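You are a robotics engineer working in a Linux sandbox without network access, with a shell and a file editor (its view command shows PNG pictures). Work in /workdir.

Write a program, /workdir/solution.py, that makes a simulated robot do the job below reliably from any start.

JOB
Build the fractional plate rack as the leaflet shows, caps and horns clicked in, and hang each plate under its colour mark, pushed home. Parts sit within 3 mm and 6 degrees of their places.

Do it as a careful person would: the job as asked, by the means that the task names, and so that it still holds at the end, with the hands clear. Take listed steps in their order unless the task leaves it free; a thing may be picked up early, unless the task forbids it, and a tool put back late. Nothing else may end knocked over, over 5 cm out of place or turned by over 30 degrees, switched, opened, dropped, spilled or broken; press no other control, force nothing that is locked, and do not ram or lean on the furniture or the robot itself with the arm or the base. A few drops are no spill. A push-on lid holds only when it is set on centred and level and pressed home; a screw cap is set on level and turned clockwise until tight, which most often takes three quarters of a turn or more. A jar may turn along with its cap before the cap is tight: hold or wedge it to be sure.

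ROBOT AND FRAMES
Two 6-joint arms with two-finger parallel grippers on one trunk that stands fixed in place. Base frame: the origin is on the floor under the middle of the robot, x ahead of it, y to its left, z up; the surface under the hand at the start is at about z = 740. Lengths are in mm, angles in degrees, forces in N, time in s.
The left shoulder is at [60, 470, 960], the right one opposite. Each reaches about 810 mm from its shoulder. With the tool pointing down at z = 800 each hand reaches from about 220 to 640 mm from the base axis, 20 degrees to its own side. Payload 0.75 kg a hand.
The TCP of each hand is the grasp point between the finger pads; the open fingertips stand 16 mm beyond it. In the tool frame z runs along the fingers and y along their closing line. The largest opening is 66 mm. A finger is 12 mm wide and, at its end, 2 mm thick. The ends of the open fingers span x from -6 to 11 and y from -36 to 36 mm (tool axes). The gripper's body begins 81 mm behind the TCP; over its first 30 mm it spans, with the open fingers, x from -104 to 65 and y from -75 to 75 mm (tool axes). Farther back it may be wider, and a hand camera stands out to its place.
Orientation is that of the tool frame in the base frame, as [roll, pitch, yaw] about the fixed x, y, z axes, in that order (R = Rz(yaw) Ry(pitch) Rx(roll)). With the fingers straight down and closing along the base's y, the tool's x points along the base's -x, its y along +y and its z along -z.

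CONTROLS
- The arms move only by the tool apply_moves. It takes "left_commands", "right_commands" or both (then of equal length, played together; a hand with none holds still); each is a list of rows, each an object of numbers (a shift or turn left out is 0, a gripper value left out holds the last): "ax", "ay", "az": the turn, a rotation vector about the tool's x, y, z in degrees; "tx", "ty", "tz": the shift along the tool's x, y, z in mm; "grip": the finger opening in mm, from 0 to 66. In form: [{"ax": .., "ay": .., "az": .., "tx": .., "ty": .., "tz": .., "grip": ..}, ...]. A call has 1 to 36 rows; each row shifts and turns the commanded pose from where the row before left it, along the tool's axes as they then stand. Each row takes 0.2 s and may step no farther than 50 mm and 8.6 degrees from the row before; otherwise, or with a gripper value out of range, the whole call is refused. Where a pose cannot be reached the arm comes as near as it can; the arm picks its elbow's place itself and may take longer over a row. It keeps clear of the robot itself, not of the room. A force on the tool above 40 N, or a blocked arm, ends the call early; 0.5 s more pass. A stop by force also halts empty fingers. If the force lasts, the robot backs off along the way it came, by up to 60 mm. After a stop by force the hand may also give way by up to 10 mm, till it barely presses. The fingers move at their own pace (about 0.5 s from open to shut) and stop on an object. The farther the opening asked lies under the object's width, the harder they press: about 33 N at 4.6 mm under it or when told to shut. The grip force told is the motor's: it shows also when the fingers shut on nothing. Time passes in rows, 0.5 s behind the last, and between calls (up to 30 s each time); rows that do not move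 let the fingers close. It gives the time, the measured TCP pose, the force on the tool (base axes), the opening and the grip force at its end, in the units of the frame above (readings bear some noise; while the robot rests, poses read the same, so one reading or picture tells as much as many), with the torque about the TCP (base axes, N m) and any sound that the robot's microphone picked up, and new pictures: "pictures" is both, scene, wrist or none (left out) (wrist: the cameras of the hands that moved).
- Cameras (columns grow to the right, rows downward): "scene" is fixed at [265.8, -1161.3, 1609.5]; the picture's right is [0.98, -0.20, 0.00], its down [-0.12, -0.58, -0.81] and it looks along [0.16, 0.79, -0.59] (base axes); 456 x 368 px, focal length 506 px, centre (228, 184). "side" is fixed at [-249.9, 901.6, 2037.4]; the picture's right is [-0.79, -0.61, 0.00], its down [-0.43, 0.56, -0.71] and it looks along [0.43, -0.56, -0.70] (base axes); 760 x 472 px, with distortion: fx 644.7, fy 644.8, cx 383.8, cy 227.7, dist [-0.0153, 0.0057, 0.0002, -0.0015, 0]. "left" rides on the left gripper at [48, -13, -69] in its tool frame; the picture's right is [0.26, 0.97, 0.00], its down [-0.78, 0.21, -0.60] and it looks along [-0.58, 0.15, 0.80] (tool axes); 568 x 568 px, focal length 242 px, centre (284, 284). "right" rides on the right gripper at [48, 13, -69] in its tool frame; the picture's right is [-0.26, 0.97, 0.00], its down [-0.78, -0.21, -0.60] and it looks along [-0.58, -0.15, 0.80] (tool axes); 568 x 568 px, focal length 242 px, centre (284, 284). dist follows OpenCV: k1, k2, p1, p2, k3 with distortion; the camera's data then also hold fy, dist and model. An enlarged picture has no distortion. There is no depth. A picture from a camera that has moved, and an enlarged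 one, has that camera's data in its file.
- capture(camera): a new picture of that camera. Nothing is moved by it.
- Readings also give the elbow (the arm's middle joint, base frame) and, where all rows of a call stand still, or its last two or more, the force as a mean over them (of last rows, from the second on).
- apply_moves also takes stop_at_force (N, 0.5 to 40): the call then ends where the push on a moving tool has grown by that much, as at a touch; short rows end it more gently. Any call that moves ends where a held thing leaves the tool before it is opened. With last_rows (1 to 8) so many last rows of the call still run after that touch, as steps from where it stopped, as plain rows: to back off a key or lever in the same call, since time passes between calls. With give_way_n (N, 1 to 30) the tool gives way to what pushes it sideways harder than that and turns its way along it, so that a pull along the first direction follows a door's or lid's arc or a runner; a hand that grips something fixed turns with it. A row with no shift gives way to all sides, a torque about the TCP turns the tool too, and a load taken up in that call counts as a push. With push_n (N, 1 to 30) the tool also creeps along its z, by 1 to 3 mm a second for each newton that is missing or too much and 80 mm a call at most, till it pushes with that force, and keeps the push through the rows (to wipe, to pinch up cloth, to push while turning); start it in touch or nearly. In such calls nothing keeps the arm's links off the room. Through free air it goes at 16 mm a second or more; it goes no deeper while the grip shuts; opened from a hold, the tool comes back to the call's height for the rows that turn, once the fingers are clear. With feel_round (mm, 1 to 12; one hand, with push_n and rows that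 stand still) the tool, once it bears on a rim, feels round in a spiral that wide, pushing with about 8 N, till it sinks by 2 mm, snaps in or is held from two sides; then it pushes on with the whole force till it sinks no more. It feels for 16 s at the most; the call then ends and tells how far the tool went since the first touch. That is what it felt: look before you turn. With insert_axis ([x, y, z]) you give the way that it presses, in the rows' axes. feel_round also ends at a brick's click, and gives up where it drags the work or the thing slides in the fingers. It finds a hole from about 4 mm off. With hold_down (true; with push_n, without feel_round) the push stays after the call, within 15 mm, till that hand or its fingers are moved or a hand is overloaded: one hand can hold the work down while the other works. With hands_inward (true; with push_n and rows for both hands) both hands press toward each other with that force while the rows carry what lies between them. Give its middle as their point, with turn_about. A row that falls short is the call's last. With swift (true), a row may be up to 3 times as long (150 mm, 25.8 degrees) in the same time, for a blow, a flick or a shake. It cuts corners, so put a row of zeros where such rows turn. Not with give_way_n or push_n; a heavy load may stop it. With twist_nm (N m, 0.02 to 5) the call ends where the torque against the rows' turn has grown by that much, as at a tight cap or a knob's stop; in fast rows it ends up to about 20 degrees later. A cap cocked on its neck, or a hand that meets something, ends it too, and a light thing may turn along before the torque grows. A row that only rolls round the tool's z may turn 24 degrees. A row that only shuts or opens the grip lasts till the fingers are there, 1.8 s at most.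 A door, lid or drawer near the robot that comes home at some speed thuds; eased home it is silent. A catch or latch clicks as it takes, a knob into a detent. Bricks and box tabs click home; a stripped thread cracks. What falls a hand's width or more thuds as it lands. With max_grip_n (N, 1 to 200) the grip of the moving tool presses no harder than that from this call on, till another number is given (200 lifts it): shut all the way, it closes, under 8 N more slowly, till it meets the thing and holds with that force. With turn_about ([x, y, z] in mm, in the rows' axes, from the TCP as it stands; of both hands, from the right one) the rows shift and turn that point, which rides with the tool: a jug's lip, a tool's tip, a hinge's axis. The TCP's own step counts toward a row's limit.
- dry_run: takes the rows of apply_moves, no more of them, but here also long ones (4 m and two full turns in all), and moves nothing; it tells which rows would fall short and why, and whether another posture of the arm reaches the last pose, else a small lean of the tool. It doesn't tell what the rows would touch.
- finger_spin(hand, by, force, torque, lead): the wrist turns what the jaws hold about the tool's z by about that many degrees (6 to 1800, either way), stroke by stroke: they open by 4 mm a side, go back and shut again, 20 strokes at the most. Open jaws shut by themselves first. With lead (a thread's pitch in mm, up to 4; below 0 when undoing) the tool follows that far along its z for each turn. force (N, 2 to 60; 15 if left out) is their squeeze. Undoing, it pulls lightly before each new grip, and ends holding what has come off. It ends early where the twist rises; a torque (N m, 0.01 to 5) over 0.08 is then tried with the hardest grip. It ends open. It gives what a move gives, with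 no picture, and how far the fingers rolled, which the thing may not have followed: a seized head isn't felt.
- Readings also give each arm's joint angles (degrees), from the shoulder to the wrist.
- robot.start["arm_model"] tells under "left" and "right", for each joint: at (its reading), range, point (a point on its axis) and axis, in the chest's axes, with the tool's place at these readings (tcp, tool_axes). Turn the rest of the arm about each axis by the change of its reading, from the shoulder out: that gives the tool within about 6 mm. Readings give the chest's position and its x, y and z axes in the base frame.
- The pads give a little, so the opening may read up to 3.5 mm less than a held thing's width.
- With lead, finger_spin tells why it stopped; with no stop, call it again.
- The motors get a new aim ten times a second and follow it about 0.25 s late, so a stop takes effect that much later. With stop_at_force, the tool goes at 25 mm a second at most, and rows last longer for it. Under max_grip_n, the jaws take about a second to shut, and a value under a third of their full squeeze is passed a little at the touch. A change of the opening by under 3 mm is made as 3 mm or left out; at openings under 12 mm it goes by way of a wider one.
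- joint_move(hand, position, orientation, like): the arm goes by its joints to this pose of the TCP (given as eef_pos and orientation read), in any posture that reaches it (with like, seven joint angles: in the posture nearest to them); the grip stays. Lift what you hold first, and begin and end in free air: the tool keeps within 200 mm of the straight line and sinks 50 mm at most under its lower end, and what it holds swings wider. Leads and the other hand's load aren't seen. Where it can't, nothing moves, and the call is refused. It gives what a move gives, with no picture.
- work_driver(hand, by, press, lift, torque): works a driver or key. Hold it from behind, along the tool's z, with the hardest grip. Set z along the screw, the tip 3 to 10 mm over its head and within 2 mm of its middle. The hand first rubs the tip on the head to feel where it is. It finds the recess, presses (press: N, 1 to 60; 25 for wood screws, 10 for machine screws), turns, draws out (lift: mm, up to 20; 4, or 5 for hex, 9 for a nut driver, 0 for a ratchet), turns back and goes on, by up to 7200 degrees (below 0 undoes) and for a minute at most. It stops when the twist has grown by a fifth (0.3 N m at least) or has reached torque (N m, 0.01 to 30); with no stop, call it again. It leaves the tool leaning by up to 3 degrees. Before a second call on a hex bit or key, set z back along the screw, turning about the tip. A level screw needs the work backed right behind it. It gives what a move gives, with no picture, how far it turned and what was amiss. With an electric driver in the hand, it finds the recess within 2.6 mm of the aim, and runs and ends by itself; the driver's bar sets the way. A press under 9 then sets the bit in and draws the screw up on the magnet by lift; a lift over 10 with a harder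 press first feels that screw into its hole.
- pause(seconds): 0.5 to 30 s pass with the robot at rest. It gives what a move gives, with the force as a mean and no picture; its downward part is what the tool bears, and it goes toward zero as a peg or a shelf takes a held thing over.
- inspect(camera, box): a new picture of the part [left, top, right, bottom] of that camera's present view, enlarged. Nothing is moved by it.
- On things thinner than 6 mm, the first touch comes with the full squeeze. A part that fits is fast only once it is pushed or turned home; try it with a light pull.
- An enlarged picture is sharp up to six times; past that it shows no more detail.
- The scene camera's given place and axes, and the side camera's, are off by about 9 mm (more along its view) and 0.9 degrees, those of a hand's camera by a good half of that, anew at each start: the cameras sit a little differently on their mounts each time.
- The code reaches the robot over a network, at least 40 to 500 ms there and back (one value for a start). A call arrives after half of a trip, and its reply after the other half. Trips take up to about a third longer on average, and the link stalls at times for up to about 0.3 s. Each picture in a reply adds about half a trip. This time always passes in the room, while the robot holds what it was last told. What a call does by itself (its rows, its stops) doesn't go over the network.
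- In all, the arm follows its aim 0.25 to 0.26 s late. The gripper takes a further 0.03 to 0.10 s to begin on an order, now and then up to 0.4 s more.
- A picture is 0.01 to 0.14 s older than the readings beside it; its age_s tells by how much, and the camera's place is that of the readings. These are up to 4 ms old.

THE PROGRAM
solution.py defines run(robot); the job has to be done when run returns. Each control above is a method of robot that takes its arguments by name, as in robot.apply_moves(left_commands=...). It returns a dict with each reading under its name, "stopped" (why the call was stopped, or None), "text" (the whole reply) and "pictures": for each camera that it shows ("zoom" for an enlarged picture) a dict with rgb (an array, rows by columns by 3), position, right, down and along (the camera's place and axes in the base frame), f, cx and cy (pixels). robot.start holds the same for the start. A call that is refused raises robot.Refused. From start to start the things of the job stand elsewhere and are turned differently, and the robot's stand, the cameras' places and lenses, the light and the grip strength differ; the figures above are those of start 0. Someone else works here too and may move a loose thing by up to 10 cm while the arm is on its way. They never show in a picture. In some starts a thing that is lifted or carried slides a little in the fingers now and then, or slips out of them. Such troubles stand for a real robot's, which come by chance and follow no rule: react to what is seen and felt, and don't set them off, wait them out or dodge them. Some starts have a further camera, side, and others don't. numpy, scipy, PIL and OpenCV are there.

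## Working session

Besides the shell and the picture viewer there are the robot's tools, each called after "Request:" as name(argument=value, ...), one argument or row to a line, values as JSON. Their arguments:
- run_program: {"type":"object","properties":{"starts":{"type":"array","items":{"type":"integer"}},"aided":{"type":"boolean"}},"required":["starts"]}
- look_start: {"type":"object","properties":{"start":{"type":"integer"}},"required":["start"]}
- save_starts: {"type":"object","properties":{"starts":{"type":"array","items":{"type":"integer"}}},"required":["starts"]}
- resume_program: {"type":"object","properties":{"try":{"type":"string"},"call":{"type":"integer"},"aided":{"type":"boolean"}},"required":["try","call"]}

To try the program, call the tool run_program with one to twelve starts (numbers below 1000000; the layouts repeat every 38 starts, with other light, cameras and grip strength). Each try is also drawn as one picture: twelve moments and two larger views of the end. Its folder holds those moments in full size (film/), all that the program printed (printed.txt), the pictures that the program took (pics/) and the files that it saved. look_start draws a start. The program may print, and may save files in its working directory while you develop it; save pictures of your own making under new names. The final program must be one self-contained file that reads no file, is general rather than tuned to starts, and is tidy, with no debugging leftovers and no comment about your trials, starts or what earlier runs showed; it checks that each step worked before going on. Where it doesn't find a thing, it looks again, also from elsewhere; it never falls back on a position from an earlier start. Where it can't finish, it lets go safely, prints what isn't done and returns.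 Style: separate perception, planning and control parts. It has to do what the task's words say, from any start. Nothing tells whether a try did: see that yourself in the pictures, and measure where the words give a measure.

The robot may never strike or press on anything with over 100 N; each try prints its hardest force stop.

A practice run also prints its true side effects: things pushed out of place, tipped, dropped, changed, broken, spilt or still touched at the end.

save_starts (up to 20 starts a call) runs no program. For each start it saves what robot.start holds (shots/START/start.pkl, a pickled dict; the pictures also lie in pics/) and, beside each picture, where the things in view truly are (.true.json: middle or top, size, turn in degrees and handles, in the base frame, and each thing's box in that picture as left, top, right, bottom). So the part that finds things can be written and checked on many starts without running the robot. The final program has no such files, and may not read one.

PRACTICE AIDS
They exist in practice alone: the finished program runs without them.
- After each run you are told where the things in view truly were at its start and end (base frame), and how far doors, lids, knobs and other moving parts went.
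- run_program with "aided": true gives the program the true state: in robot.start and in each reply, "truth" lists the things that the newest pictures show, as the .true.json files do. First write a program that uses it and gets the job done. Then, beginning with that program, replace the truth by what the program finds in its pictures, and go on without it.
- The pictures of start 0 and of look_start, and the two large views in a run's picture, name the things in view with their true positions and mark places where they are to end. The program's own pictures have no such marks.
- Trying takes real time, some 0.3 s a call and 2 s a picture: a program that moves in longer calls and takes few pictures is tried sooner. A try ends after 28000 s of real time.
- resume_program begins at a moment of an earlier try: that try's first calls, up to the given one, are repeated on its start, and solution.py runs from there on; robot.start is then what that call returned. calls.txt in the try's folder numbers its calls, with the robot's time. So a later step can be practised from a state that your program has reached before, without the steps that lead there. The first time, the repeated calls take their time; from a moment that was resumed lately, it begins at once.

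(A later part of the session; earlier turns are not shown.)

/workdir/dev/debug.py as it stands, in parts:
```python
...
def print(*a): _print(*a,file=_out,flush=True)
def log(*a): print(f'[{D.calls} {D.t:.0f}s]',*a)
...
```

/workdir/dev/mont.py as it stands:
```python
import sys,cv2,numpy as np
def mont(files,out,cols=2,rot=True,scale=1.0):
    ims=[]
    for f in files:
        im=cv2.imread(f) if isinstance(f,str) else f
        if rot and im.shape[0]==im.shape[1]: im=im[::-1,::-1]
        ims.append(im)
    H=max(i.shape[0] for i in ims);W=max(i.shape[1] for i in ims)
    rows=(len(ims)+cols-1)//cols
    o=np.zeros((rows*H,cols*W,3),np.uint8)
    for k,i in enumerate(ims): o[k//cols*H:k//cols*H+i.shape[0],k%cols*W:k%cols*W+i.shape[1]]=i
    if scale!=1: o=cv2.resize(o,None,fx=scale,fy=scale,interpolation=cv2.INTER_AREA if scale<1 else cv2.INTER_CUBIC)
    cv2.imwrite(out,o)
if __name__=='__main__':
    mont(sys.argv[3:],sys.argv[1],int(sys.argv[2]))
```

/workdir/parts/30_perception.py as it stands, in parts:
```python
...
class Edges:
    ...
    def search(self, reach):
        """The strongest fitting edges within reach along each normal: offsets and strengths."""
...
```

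```bash
cd /workdir; ./py dev/stats.py 37 2>&1 | tail -3; for r in 37 38; do echo "== $r"; dev/lg $r 0 2000 | grep -E 'DROP|search|^[a-z]|GAVE|grasp|TEXT' | grep -v 'thud$' | sed -E 's/ q\[.*//; s/search for (\w+) .*/sf/' | grep -v ' sf$' | cut -c1-110 | tr '\n' ';' | sed 's/### /\n/g' | cut -c1-700; done
```

```text
    923/18 meas white q0.33/265 BAD
    923/18 search for white [([-19, -111, 66], -90.0, 91), ([130, 340, 10], -104.0, 4)]
    990/12 AttributeError: 'NoneType' object has no attribute 'built' and no __dict__ for setting new attributes
== 37
228 grasp bumper 0.7 right w8.0;234 
DROP bumper after 67 row 3 of 6;the bumper under the orange mark: the bumper has slipped from the fingers;242 grasp bumper 0.7 right w8.0;273 grasp bumper 0.2 right w8.0;279 
DROP bumper after 67 row 3 of 6;the bumper under the teal mark: the bumper has slipped from the fingers;287 grasp bumper 0.2 right w8.0;319 grasp bumper 0.2 right w8.0;325 
DROP bumper after 67 row 3 of 6;the bumper under the white mark: the bumper has slipped from the fingers;333 grasp bumper 0.2 right w8.0;364 grasp orange 0.1 left w4.0;370 
DROP orange after 63 row 3 of 8;orange plate 1: the orange has slipped from the fingers;378 grasp orange 0.1 left w4.0;471 
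GAVE UP orange plate 1 could not be put in;471 grasp orange 0.4 left w4.0;477 
DROP orange after 81 row 4 of 8;orange plate 2: the orange has slipped from the fingers;485 grasp orange 0.5 left w4.0;517 grasp orange 0.5 left w4.0;523 
DROP orange after 45 row 2 of 8;orange plate 3: the orange has slipped from the fingers;531 grasp orange 0.4 left w4.0;593 grasp orange 1.4 left w4.0;599 
DROP orange after 45 row 2 of 8;orange plate 4: the orange has slipped from the fingers;607 grasp orange 0.3 left w4.0;639 grasp teal 0.5 left w6.0;645 
DROP teal after 45 row 2 of 8;teal plate 1: the teal has slipped from the fingers;653 search teal [];659 search teal [];667 search teal [(np.float64(0.77), 405, [-21.0, 238.0, 32.0])];667 grasp teal 0.5 left w6.0;697 grasp teal 0.7 left w6.0;703 
DROP teal after 81 row 4 of 8;teal plate 2: the teal has slipped from the fingers;713 search teal [(np.float64(0.86), 699, [156.0, 383.0, 3.0])];713 grasp teal 0.8 left w6.0;746 grasp teal 3.0 left w22.8;752 
DROP teal after 99 row 5 of 8;teal plate 3: the teal has slipped from the fingers;762 search teal [(np.float64(0.79), 482, [-51.0, 230.0, 31.0])];762 grasp teal 7.7 left w22.8;772 grasp teal 0.8 right w6.0;teal plate 4: the teal is out of reach;812 search teal [(np.float64(0.89), 281, [156.0, 382.0, 3.0])];teal plate 4: the teal is out of reach;820 search teal [(np.float64(0.89), 281, [156.0, 382.0, 3.0])];teal plate 4: the teal is out of reach;828 search teal [(np.float64(0.89), 281, [156.0, 382.0, 3.0])];teal plate 4: the teal is out of reach;836 search teal [(np.float64(0.89), 281, [156.0, 382.0, 3.0])];teal plate 4: the teal is out of reach;844 search teal [(np.float64(0.89), 281, [156.0
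GAVE UP teal plate 4 could not be put in;860 grasp white 3.3 left w10.0;866 
DROP white after 45 row 2 of 8;white plate 1: the white has slipped from the fingers;874 grasp white 3.2 left w10.0;909 grasp white 5.2 left w10.0;915 
DROP white after 81 row 4 of 8;white plate 2: the white has slipped from the fingers;925 search white [(np.float64(0.86), 705, [131.0, 340.0, 8.0])];925 grasp white 7.6 left w26.8;935 grasp white 1.0 right w10.0;
== 38
240 grasp bumper 0.6 right w8.0;246 
DROP bumper after 28 row 1 of 6;the bumper under the orange mark: the bumper has slipped from the fingers;254 grasp bumper 0.6 right w8.0;290 grasp bumper 0.2 right w8.0;296 
DROP bumper after 66 row 3 of 6;the bumper under the teal mark: the bumper has slipped from the fingers;304 grasp bumper 0.2 right w8.0;the bumper under the teal mark: the fingers did not close on the bumper;318 grasp bumper 0.2 right w8.0;the bumper under the teal mark: the fingers did not close on the bumper;332 grasp bumper 0.4 right w8.0;366 grasp bumper 0.4 right w8.0;the bumper under the white mark: the bumper is no longer where it was;385 search bumper [(np.float64(0.62), 167, [-35.0, 203.0, 31.0]), (np.float64(0.65), 180, [-28.0, 333.0, 68.0];397 search bumper [(np.float64(0.64), 237, [-35.0, -390.0, 21.0]), (np.float64(0.63), 195, [-44.0, 203.0, 31.0;403 grasp bumper 0.6 right w8.0;
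DROP bumper after 28 row 1 of 6;the bumper under the white mark: the bumper has slipped from the fingers;443 grasp bumper 0.1 right w8.0;473 grasp orange 0.1 left w4.0;479 
DROP orange after 99 row 5 of 8;orange plate 1: the orange has slipped from the fingers;487 search orange [];495 search orange [];503 search orange [];509 search orange [];515 search orange [];orange plate 1: the orange is nowhere to be seen;521 search orange [];529 search orange [];537 search orange [];543 search orange [];549 search orange [];orange plate 1: the orange is nowhere to be seen;555 search orange [];563 search orange [];571 search orange [];577 search orange [];583 search orange [];orange plate 1: the orange is nowhere to be seen;589 search orange [];597 search orange [];605 search orange [];611 search orange [];617 search orange [];orange plate 1: the orange is nowhere to be s
GAVE UP orange plate 1 could not be put in;719 grasp orange 0.4 left w4.0;725 
DROP orange after 45 row 2 of 8;orange plate 2: the orange has slipped from the fingers;733 grasp orange 0.2 left w4.0;763 grasp orange 0.5 left w4.0;769 
DROP orange after 45 row 2 of 8;orange plate 3: the orange has slipped from the fingers;777 grasp orange 0.1 left w4.0;orange plate 3: the orange is not to be seen in its place;813 grasp orange 4.0 left w4.0;orange plate 3: neither hand can press the orange;orange plate 3: neither hand can press the orange;orange plate 3: neither hand can press the orange;orange plate 3: neither hand can press the orange;orange plate 3: neither hand can press the orange;orange plate 3: neither hand can press the orange;861 
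GAVE UP orange plate 3 could not be put in;orange plate 4: the orange is out of reach;869 search orange [(np.float64(0.83), 785, [-51.0, 112.0, 67.0])];869 grasp orange 0.2 left w4.0;876 
DROP orange after 99 row 5 of 8;877 TEXT stopped in row 6 (left hand): the held thing left the tool; the commanded pose is now the measured on;orange plate 4: the orange has slipped from the fingers;884 grasp orange 0.1 left w4.0;917 grasp teal 0.5 left w6.0;teal plate 1: the fingers did not close on the teal;931 grasp teal 0.6 left w6.0;937 
DROP teal after 81 row 4 of 8;teal plate 1: the teal has slipped from the fingers;945 grasp teal 0.6 left w6.0;977 grasp teal 0.6 left w6.0;983 
DROP teal after 99 row 5 of 8;teal plate 2: the teal has slipped from the fingers;991 grasp teal 0.6 left w6.0;1023 grasp teal 0.6 left w6.0;1029 
DROP teal after 81 row 4 of 8;teal plate 3: the teal has slipped from the fingers;1037 grasp teal 0.8 left w6.0;1069 grasp teal 5.2 left w6.0;teal plate 4: the fingers did not close on the teal;1083 grasp teal 5.8 left w6.0;teal plate 4: the fingers did not close on the teal;1097 grasp teal 6.1 left w6.0;teal plate 4: the fingers did not close on the teal;1111 grasp teal 6.4 left w6.0;teal plate 4: the teal is no longer where it was;1122 grasp teal 6.4 left w6.0;teal plate 4: the teal is no longer where it was;1131 grasp teal 6.2 left w6.0;teal plate 4: the teal is no longer where it was;1140 grasp teal 6.4 left w6.0;teal plate 4: the teal is no longer where it was;1151 grasp teal 6.3 left w
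GAVE UP teal plate 4 could not be put in;1154 grasp white 3.2 left w10.0;1160 
DROP white after 45 row 2 of 8;white plate 1: the white has slipped from the fingers;1168 grasp white 3.2 left w10.0;1201 grasp white 4.8 left w10.0;1207 
DROP white after 45 row 2 of 8;white plate 2: the white has slipped from the fingers;1215 grasp white 4.8 left w10.0;
```

```bash
cd /workdir && dev/lg 37 378 425 | grep -v ' move ' | cut -c1-170 | head -48
```

```text
378 meas orange q0.60/245 d[-0.7 1.3 1.1 0. 1.3 -1.2] at [-75.7 264.2 49.] ax[1.0, -0.02, -0.02] err [-0.7 1.2 1.] yaw -90.0 tilt 90 
378 grasp orange 0.1 left w4.0 q[-34 27 97 4 60 60] z[-0. 0. -1.] q[-43 40 70 -4 67 53] z[-0. -0.2 -1.]
380 meas orange q0.76/147 d[0.1 -0.3 0.3 -0. -0.1 0.2] at [-75.6 263.9 49.2] ax[1.0, -0.02, -0.02] err [-0.6 0.9 1.2] yaw -90.0 tilt 90 
382 meas orange q0.73/170 d[0.1 0.3 0.1 -0. -0.3 0.3] at [-75.5 264.2 49.4] ax[1.0, -0.01, -0.01] err [-0.5 1.2 1.4] yaw -90.0 tilt 90 
385 l grip 0 -> 3.6 33.1N
386 carry 0.0 left w4.0 q[-43 40 70 -4 66 53] z[0. -0.2 -1.]
390 meas orange q0.82/602 d[0.1 -0.1 -1.3 0.2 -0. 0.1] at [-74.3 109.1 66.4] ax[1.0, -0.0, -0.0] err [-0.3 0.1 1.4] yaw -90.0 tilt 90 
390 tip radii [32. 31.1]
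393 l touch 7 err [-0.9 -0.3 -0.7 0.1 -0.1 0.1] F[-9.7 8.8 -0.7] g3.6
394 l touch 5 err [-0.5 -0. -0.9 -0. -0.2 0.] F[-9.7 7.5 -0.3] g3.6
395 l touch 4 err [-0.8 0.1 -1.2 -0. -0.1 -0.] F[-10.6 8.2 -0.1] g3.6
396 l touch 2 err [0.7 1.2 -0. 0. 0.2 0.1] F[-10.1 10.4 -0.3] g3.6
397 l grip 12.0 -> 12.5 0.1N
398 touch plan left [-19. 112. 96.5] [0.6 -0. -0.8] [0. 1. 0.] q [-54 37 83 45 47 13]
403 l touch 41 err [-2.1 -0.6 -1.3 0.5 0.3 0.1] F[-6.9 7.4 0.9] g0.0
404 l push 6 moved [1.3 0.1 0.2 -0.2 0.1 0.1] F[-7.3 0.9 -3.7] g0.0
405 l push 8 moved [-0.1 -0.1 1. -0.1 0.3 0.2] F[-9.9 2.6 -3.2] g0.0
406 l push 0 moved [-0.1 0.9 0.2 0.1 0. 0.2] F[-5.8 6.2 1.2] g0.0
410 guesses 112@-17.6,66 114@-18.2,66 108@-19.2,67 113@-20.4,67 126@-21.9,67 -131@-36.1,67 -133@-41.9,67 -145@-47.1,67 -118@-52.6,67
410 meas orange q0.75/500 d[8.1 -0.3 0.5 -0. -0.6 -0.1] at [-21.9 111.7 67.3] ax[1.0, -0.0, 0.01] err [-3.9 -1.3 1.3] yaw -89.0 tilt 91 
410 touch plan left [-19. 112. 96.5] [0.6 -0. -0.8] [0. 1. 0.] q [-54 37 83 45 47 13]
414 l touch 15 err [-2.4 -0.4 -0.4 0.2 -0.1 -0.1] F[-8.2 8. 1.4] g0.0
415 l push 6 moved [1.6 0.9 0.3 -0. -0. -0.] F[-5.5 -2.8 -4.3] g0.0
416 l push 8 moved [0. -0.2 0.2 -0.2 0.1 0.1] F[-6.9 -2.8 -5.1] g0.0
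417 l push 0 moved [-0.2 0.1 0.3 0.1 -0.1 0.2] F[-3.4 4.2 0.] g0.0
420 guesses 96@-15.1,66 99@-15.8,66 101@-16.7,67 117@-18.9,67 -53@-24.6,67 -117@-35.2,67 -127@-42.3,67 -132@-44.5,67 -139@-53.1,67
420 meas orange q0.75/471 d[6.1 -0.6 0.7 0. -0.5 -0.6] at [-18.9 111.5 67.5] ax[1.0, -0.01, 0.01] err [-2.9 -1.5 1.5] yaw -90.0 tilt 91 
420 touch plan left [-19. 112. 96.5] [0.6 -0. -0.8] [0. 1. 0.] q [-54 37 83 45 47 13]
424 l touch 13 err [-1.4 0.3 -0.4 0.1 0.2 0.2] F[-7.1 9.2 2.2] g0.0
425 l push 6 moved [0.7 0.2 -0.3 -0. 0.1 0.] F[-5.2 0. -5.1] g0.0
```

```bash
cd /workdir && dev/lg 38 296 336 | grep -v ' move ' | cut -c1-170 | head -32; dev/lg 38 366 403 | grep -v ' move ' | grep -E 'search|BAD|grasp' | head -8 | cut -c1-210
```

```text
296 r grip 0 -> 7.3 26.0N
296 ### DROP bumper after 66 row 3 of 6
the bumper under the teal mark: the bumper has slipped from the fingers
300 rack q0.73 sure 1.8 d[-0.3 0.1 0. 0. 0. -0.] at [-0. 0. 0.] [0. 0. -0.] 
304 meas bumper q0.65/126 d[0.9 1.5 0.4 -0. 1.9 0.1] at [-38.1 -390.8 39.3] ax[1.0, 0.0, -0.03] err [-35.1 1.2 0.3] yaw -90.0 tilt 90 
304 grasp bumper 0.2 right w8.0 q[10 23 107 -3 52 -81] z[-0. -0. -1.] q[45 44 65 13 58 -54] z[0. 0.3 -0.9]
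306 meas bumper q0.59/112 d[-2. -2. -0. 0. -1. 0.2] at [-40.1 -392.8 39.3] ax[1.0, 0.01, -0.02] err [-37.1 -0.8 0.3] yaw -90.0 tilt 90 
308 meas bumper q0.52/138 d[-0.7 -0.4 -0.2 0. -2.9 0.4] at [-40.8 -393.2 39.2] ax[1.0, 0.01, 0.03] err [-37.8 -1.2 0.2] yaw -90.0 tilt 90 
310 r grip 0 -> 0.0 20.6N
311 r grip 26.0 -> 26.1 0.2N
the bumper under the teal mark: the fingers did not close on the bumper
314 rack q0.70 sure 1.9 d[-0. 0.1 0. 0. 0. 0.1] at [-0. 0. 0.] [0. 0. -0.] 
318 meas bumper q0.58/181 d[-2.4 -2.2 -1.1 0. -7.3 0.2] at [-40.5 -393. 38.2] ax[1.0, 0.01, 0.09] err [-37.5 -1. -0.8] yaw -90.0 tilt 90 
318 grasp bumper 0.2 right w8.0 q[-4 20 116 28 44 61] z[0.1 0.3 -0.9] q[45 44 65 13 58 -54] z[0. 0.3 -0.9]
320 meas bumper q0.68/113 d[1.9 1.7 0. 0. 1.2 -0.6] at [-38.6 -391.4 38.2] ax[1.0, -0.0, 0.07] err [-35.6 0.6 -0.8] yaw -90.0 tilt 90 
322 meas bumper q0.64/136 d[0.5 0.1 -0.1 0. 2.7 0.1] at [-38.1 -391.3 38.1] ax[1.0, -0.0, 0.03] err [-35.1 0.7 -0.9] yaw -90.0 tilt 90 
324 r grip 0 -> 0.0 20.5N
325 r grip 26.0 -> 26.1 0.0N
the bumper under the teal mark: the fingers did not close on the bumper
328 rack q0.74 sure 1.8 d[0.1 0.2 0. 0. 0. 0.1] at [-0. 0. 0.] [0. 0. -0.] 
332 meas bumper q0.63/146 d[2.7 1.5 0.3 -0. 6.3 -0.3] at [-37.8 -391.5 38.5] ax[1.0, -0.0, -0.02] err [-34.8 0.5 -0.5] yaw -90.0 tilt 90 
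332 grasp bumper 0.4 right w8.0 q[-19 46 94 54 79 37] z[0. 0.9 -0.5] q[45 44 65 13 58 -54] z[0. 0.3 -0.9]
334 meas bumper q0.73/115 d[0.6 -0.8 -0.1 0. 0.1 1.] at [-2.4 -393.1 38.8] ax[1.0, 0.02, -0.0] err [0.6 -1.1 -0.2] yaw -90.0 tilt 90 
336 meas bumper q0.76/141 d[0. -0.7 0.1 0. -0. 0.1] at [-2.4 -393.8 38.9] ax[1.0, 0.02, -0.0] err [0.6 -1.8 -0.1] yaw -90.0 tilt 90 
366 grasp bumper 0.4 right w8.0 q[-20 42 102 53 77 33] z[-0. 0.9 -0.5] q[43 39 72 -3 69 -49] z[0. 0. -1.]
368 meas bumper q0.34/110 d[0.5 0.5 -0. -0. 2. 0.1] at [-37.3 -391. 38.5] ax[1.0, 0.0, -0.05] err [8.7 -224. -7.5] yaw -88.0 tilt 90 BAD
375 meas bumper q0.41/242 d[0.1 1.7 -2.1 0. 3.3 0.4] at [-37.8 -389.8 36.5] ax[1.0, 0.01, -0.07] err [8.2 -222.8 -9.5] yaw -88.0 tilt 90 BAD
375 search for bumper [([-10, 113, 67], -89.0, 91), ([-46, -167, 46], -88.0, 90), ([-10, 1, 67], 94.0, 89)]
377 meas bumper q0.05/285 d[-0.5 -6.6 0.5 0.3 -0.1 -0.] at [-93.6 -597.8 4.5] ax[0.0, 0.01, -1.0] err [-47.6 -430.8 -41.5] yaw -88.0 tilt 90 BAD
377 meas bumper q0.16/140 d[22.8 -2.6 17.9 -2.6 -3.3 4.6] at [-70.3 -593.8 77.9] ax[-0.83, -0.09, -0.55] err [-24.3 -426.8 31.9] yaw -88.0 tilt 90 BAD
379 meas bumper q0.06/351 d[8.4 1.9 -0. -0. -0. 0.] at [-76.7 -649.3 4.] ax[0.0, -0.0, -1.0] err [-30.7 -482.3 -42.] yaw -88.0 tilt 90 BAD
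379 meas bumper q0.22/178 d[10. -4.9 16.6 -27. -10.5 -3.2] at [-75. -656.1 46.6] ax[-0.1, 0.51, -0.86] err [-29. -489.1 0.6] yaw -88.0 tilt 90 BAD
```

```bash
cd /workdir && dev/lg 38 785 842 | grep -v ' move ' | cut -c1-200 | head -48; ./py dev/mont.py tmp/a.png 1 runs/037_start2/d420_orange.jpg
```

```text
788 meas orange q0.80/615 d[0. -0.7 -2.6 -0.5 0.2 0.1] at [-72.7 114.5 63.] ax[1.0, 0.01, -0.01] err [0.3 0.5 1.] yaw -89.0 tilt 90 
788 tip radii [30.9 30.2]
790 l touch 7 err [-0.6 0.1 -0.9 0. 0.2 -0.2] F[-10.4 7.7 -0.4] g3.6
791 l touch 4 err [-1.1 -0.9 -0.6 0. 0.2 -0.4] F[-11.1 7. -0.4] g3.6
792 l touch 4 err [-1.7 -1.4 -1.4 -0. -0. -0.4] F[-11. 7.6 -1.6] g3.6
793 l touch 2 err [0.7 -0. 0.1 0.1 -0.1 0.1] F[-9.1 8.9 -0.4] g3.6
794 l grip 12.0 -> 11.6 0.1N
795 touch plan left [-26.3 112.5 96.5] [0.6 0. -0.8] [-0. 1. 0.] q [-53 35 88 42 44 10]
800 l touch 35 err [-1.2 -0.1 -1.3 0.2 0.3 -0.1] F[-7.3 10.1 2.7] g0.0
801 l push 6 moved [3.6 2.5 0.6 -0.1 -0.1 0.4] F[-6.7 1.4 -2.8] g0.0
802 l push 8 moved [0.2 -0. 0.2 0. -0. -0.] F[-8.8 -0.9 -4.5] g0.0
803 l push 0 moved [-0.3 0. -0.1 -0.1 0.1 0.1] F[-2.4 1.9 0.1] g0.0
807 guesses 91@-19.6,67 119@-20.2,67 121@-20.7,67 -109@-33.4,67 -115@-34.6,67 -164@-41.9,67 -142@-49.7,66 -166@-52.8,67 -179@-54.6,68
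807 meas orange q0.78/428 d[6.6 0.2 0.1 -0. -0.3 0.1] at [-20.7 112.7 66.9] ax[1.0, 0.0, 0.0] err [-0.7 -0.3 0.9] yaw -90.0 tilt 91 BAD
orange plate 3: the orange is not to be seen in its place
809 rack q0.69 sure 1.4 d[0.1 -0.1 0. 0. 0. 0.1] at [0.8 0.6 0.] [0. 0. 0.1] 
813 guesses 49@-19.5,66 51@-19.7,66 50@-20.0,66 50@-20.4,66 50@-20.7,66 13@-30.7,74 -74@-50.5,67 -76@-51.0,67 -82@-54.8,71
813 meas orange q0.55/285 d[12.6 2.3 7. 0. -3.4 -5.5] at [-30.7 114.8 73.8] ax[0.99, -0.09, 0.06] err [-10.7 1.8 7.8] yaw -90.0 tilt 91 
813 grasp orange 4.0 left w4.0 q[-17 35 83 10 66 70] z[0. 0.2 -1.] q[-29 32 98 -56 44 103] z[0. -0.6 -0.8]
815 meas orange q0.71/149 d[-0.5 -0.6 -0. 0. 1. -0.8] at [32.5 382.3 47.9] ax[1.0, -0.01, -0.02] err [-0.5 -0.7 -0.1] yaw -90.0 tilt 90 
817 meas orange q0.72/184 d[-0.1 0.4 -0.2 -0. -0.1 0.] at [32.4 382.7 47.7] ax[1.0, -0.01, -0.02] err [-0.6 -0.3 -0.3] yaw -90.0 tilt 90 
819 l grip 0 -> 3.6 25.9N
820 carry 2.9 left w4.0 q[-29 32 98 -55 44 102] z[-0. -0.6 -0.8]
824 meas orange q0.81/588 d[-0. -0.9 -0.4 -0.2 0.2 -0.3] at [-74.2 115.5 64.2] ax[1.0, -0.01, -0.01] err [-0.2 0.5 1.2] yaw -90.0 tilt 90 
824 tip radii [31. 33.7]
826 l touch 8 err [-1. -0.3 -1.2 -0. 0.2 -0.1] F[-9.1 3.9 0.5] g3.6
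827 l touch 4 err [-1.6 -1.3 -1.1 -0. 0.1 -0.2] F[-9. 4.3 1.2] g3.6
828 l touch 4 err [-1.9 -1.9 -1.1 -0. 0.2 -0.3] F[-9.8 4.3 0.3] g3.6
829 l touch 2 err [0.3 -0.5 0.2 -0. 0. 0.1] F[4. -0.3 3.6] g3.6
830 l grip 12.0 -> 12.5 0.1N
orange plate 3: neither hand can press the orange
832 bear left q0.29/75 [0.2 -0.2 0.2 0. -0. -0.] BAD
833 rack q0.69 sure 8.3 d[-0.2 -0.5 0. 0. 0. 0.3] at [0.6 0. 0.] [0. 0. 0.4] 
837 guesses 27@-19.2,65 26@-19.5,65 25@-19.9,65 65@-49.1,67 64@-49.3,67 63@-49.5,67 61@-49.8,67 60@-50.0,67 60@-50.3,67
837 meas orange q0.71/316 d[-16. 0.4 -0.1 -0. 0.2 0.2] at [-49.1 112.2 66.7] ax[1.0, 0.01, -0.0] err [-0.1 -0.8 0.7] yaw -90.0 tilt 91 
orange plate 3: neither hand can press the orange
838 bear left q0.49/76 [0. 0. -0.1 -0. -0. -0.] BAD
838 bear left q0.50/82 [3.9 -0.5 1. 0. 0.6 -0.4] BAD
839 rack q0.68 sure 5.6 d[0.5 0.2 0. 0. 0. -0.7] at [1.1 0.3 0.] [0. 0. -0.2] 
```

View /workdir/tmp/a.png

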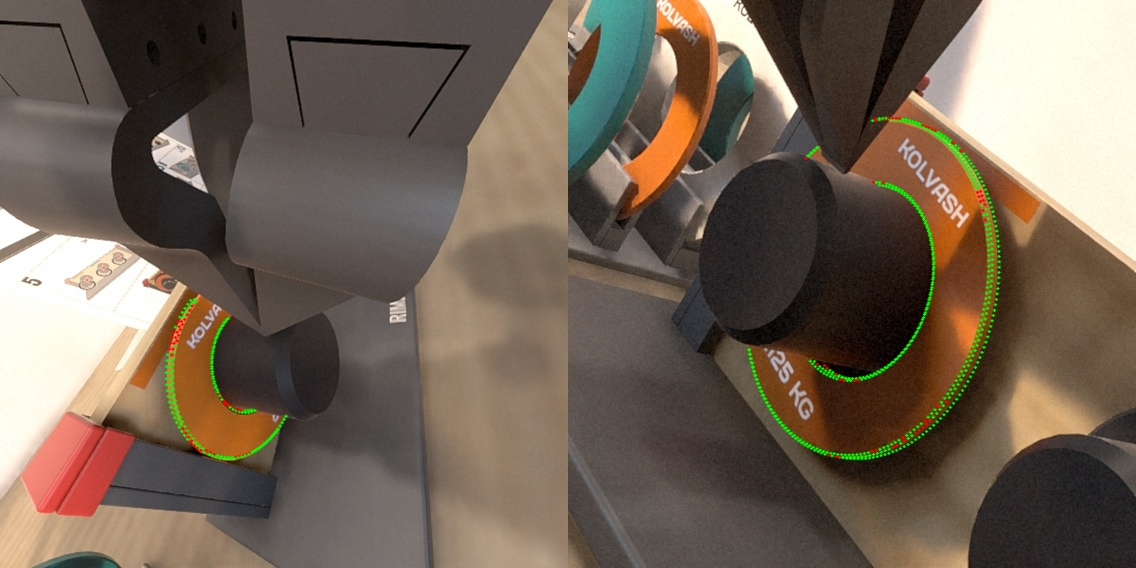

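```bash
cd /workdir && cat > tmp/chk.py <<'EOF'
import re,glob,numpy as np,collections,sys
D=collections.defaultdict(list)
for f in sorted(sum((glob.glob(f'runs/0{r}_*/log.txt') for r in sys.argv[1:]),[])):
    L=open(f).read().split('\n');last=''
    for i,l in enumerate(L):
        m=re.search(r'meas (\w+) q([\d.]+)/(\d+) .* at \[\s*([-\d.]+)\s+([-\d.]+)\s+([-\d.]+)\s*\].* err \[\s*([-\d.]+)\s+([-\d.]+)\s+([-\d.]+)',l)
        if m and 'guesses' in L[i-1] and m[1] in('orange','teal','white','bumper') and -50<float(m[4])<0 and abs(float(m[6])-67)<4 and 'BAD' not in l: D[m[1],round(float(m[5])/112)].append(float(m[7]))
for k,v in sorted(D.items()): print(k,len(v),'mean %.1f sd %.1f'%(np.mean(v),np.std(v)),np.percentile(v,[0,10,90,100]).round(1))
EOF
./py tmp/chk.py 32 35; ./py tmp/chk.py 37;  ./py tmp/chk.py 38
```

```text
('bumper', -1) 7 mean -0.3 sd 0.3 [-0.7 -0.6  0.   0.3]
('bumper', 0) 7 mean -0.5 sd 0.2 [-0.9 -0.7 -0.2 -0.1]
('bumper', 1) 9 mean -0.5 sd 0.4 [-0.8 -0.7 -0.1  0.4]
('orange', 1) 36 mean -0.9 sd 1.0 [-3.7 -2.2  0.2  0.8]
('teal', 0) 28 mean -0.6 sd 0.6 [-1.6 -1.3  0.5  0.7]
('white', -1) 15 mean -0.2 sd 0.4 [-0.8 -0.7  0.5  0.7]
('bumper', -1) 1 mean -0.7 sd 0.0 [-0.7 -0.7 -0.7 -0.7]
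('bumper', 0) 1 mean -0.2 sd 0.0 [-0.2 -0.2 -0.2 -0.2]
('bumper', 1) 1 mean -0.1 sd 0.0 [-0.1 -0.1 -0.1 -0.1]
('orange', 1) 15 mean -2.5 sd 1.1 [-4.8 -3.6 -1.2 -0.2]
('teal', 0) 3 mean -1.0 sd 0.4 [-1.3 -1.3 -0.6 -0.5]
('white', -1) 2 mean -1.2 sd 0.1 [-1.4 -1.4 -1.1 -1.1]
('bumper', -1) 1 mean -0.2 sd 0.0 [-0.2 -0.2 -0.2 -0.2]
('bumper', 0) 1 mean -0.1 sd 0.0 [-0.1 -0.1 -0.1 -0.1]
('bumper', 1) 1 mean 0.3 sd 0.0 [0.3 0.3 0.3 0.3]
('orange', 1) 6 mean -0.4 sd 1.0 [-1.8 -1.6  0.6  0.8]
('teal', 0) 3 mean -0.2 sd 0.3 [-0.6 -0.5  0.1  0.1]
('white', -1) 2 mean 0.1 sd 0.0 [0.1 0.1 0.1 0.1]
```

```bash
cd /workdir && cat > tmp/chk2.py <<'EOF'
import re,glob,numpy as np,collections,sys
D=collections.defaultdict(list)
for f in sorted(sum((glob.glob(f'runs/0{r}_*/log.txt') for r in sys.argv[1:]),[])):
    L=open(f).read().split('\n');x=None;plan=None
    for i,l in enumerate(L):
        m=re.search(r'touch plan \w+ \[\s*([-\d.]+)\s+[-\d.]+\s+([-\d.]+)',l)
        if m: plan=float(m[1]) if 85<float(m[2])<105 else None;x=None
        m=re.search(r' touch \d+ err \[\s*([-\d.]+)',l)
        if m and plan is not None and x is None: x=1+float(m[1])
        m=re.search(r' push \d+ moved \[\s*([-\d.]+)',l)
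        if m and x is not None: x+=float(m[1])
        m=re.search(r'meas (\w+) q([\d.]+)/(\d+) .* at \[\s*([-\d.]+)\s+([-\d.]+)\s+([-\d.]+)\s*\].* err \[\s*([-\d.]+)',l)
        if m and x is not None:
            t={'orange':4,'teal':6,'white':10,'bumper':8}.get(m[1],0)
            true_face=float(m[4])-float(m[7])-t/2
            D[m[1]].append((x,true_face-(plan+1)));x=plan=None
for k,v in sorted(D.items()):
    v=np.array(v);print(k,len(v),'touch',np.percentile(v[:,0],[0,10,50,90,100]).round(1),'true',np.percentile(v[:,1],[0,10,50,90,100]).round(1),'diff',np.percentile(v[:,0]-v[:,1],[0,10,50,90,100]).round(1))
EOF
./py tmp/chk2.py 32 35 37
```

```text
bumper 25 touch [-6.1 -2.  -0.9  0.3  0.6] true [-2.  -0.1  0.   0.   0.1] diff [-6.1 -2.  -0.2  0.4  0.8]
orange 44 touch [-10.5  -2.4  -0.6   0.2   0.5] true [-3.2 -0.5  0.   1.3  2. ] diff [-10.5  -3.3  -1.    0.3   2. ]
teal 26 touch [-4.  -2.6 -1.2 -0.4  0.4] true [-0.3  0.   0.   0.5  0.8] diff [-4.  -2.9 -1.3 -0.5  0.4]
white 12 touch [-2.3 -1.7 -0.5 -0.2  0. ] true [-0.2 -0.2  0.   0.6  1.7] diff [-2.3 -1.9 -0.7 -0.3  0. ]
```

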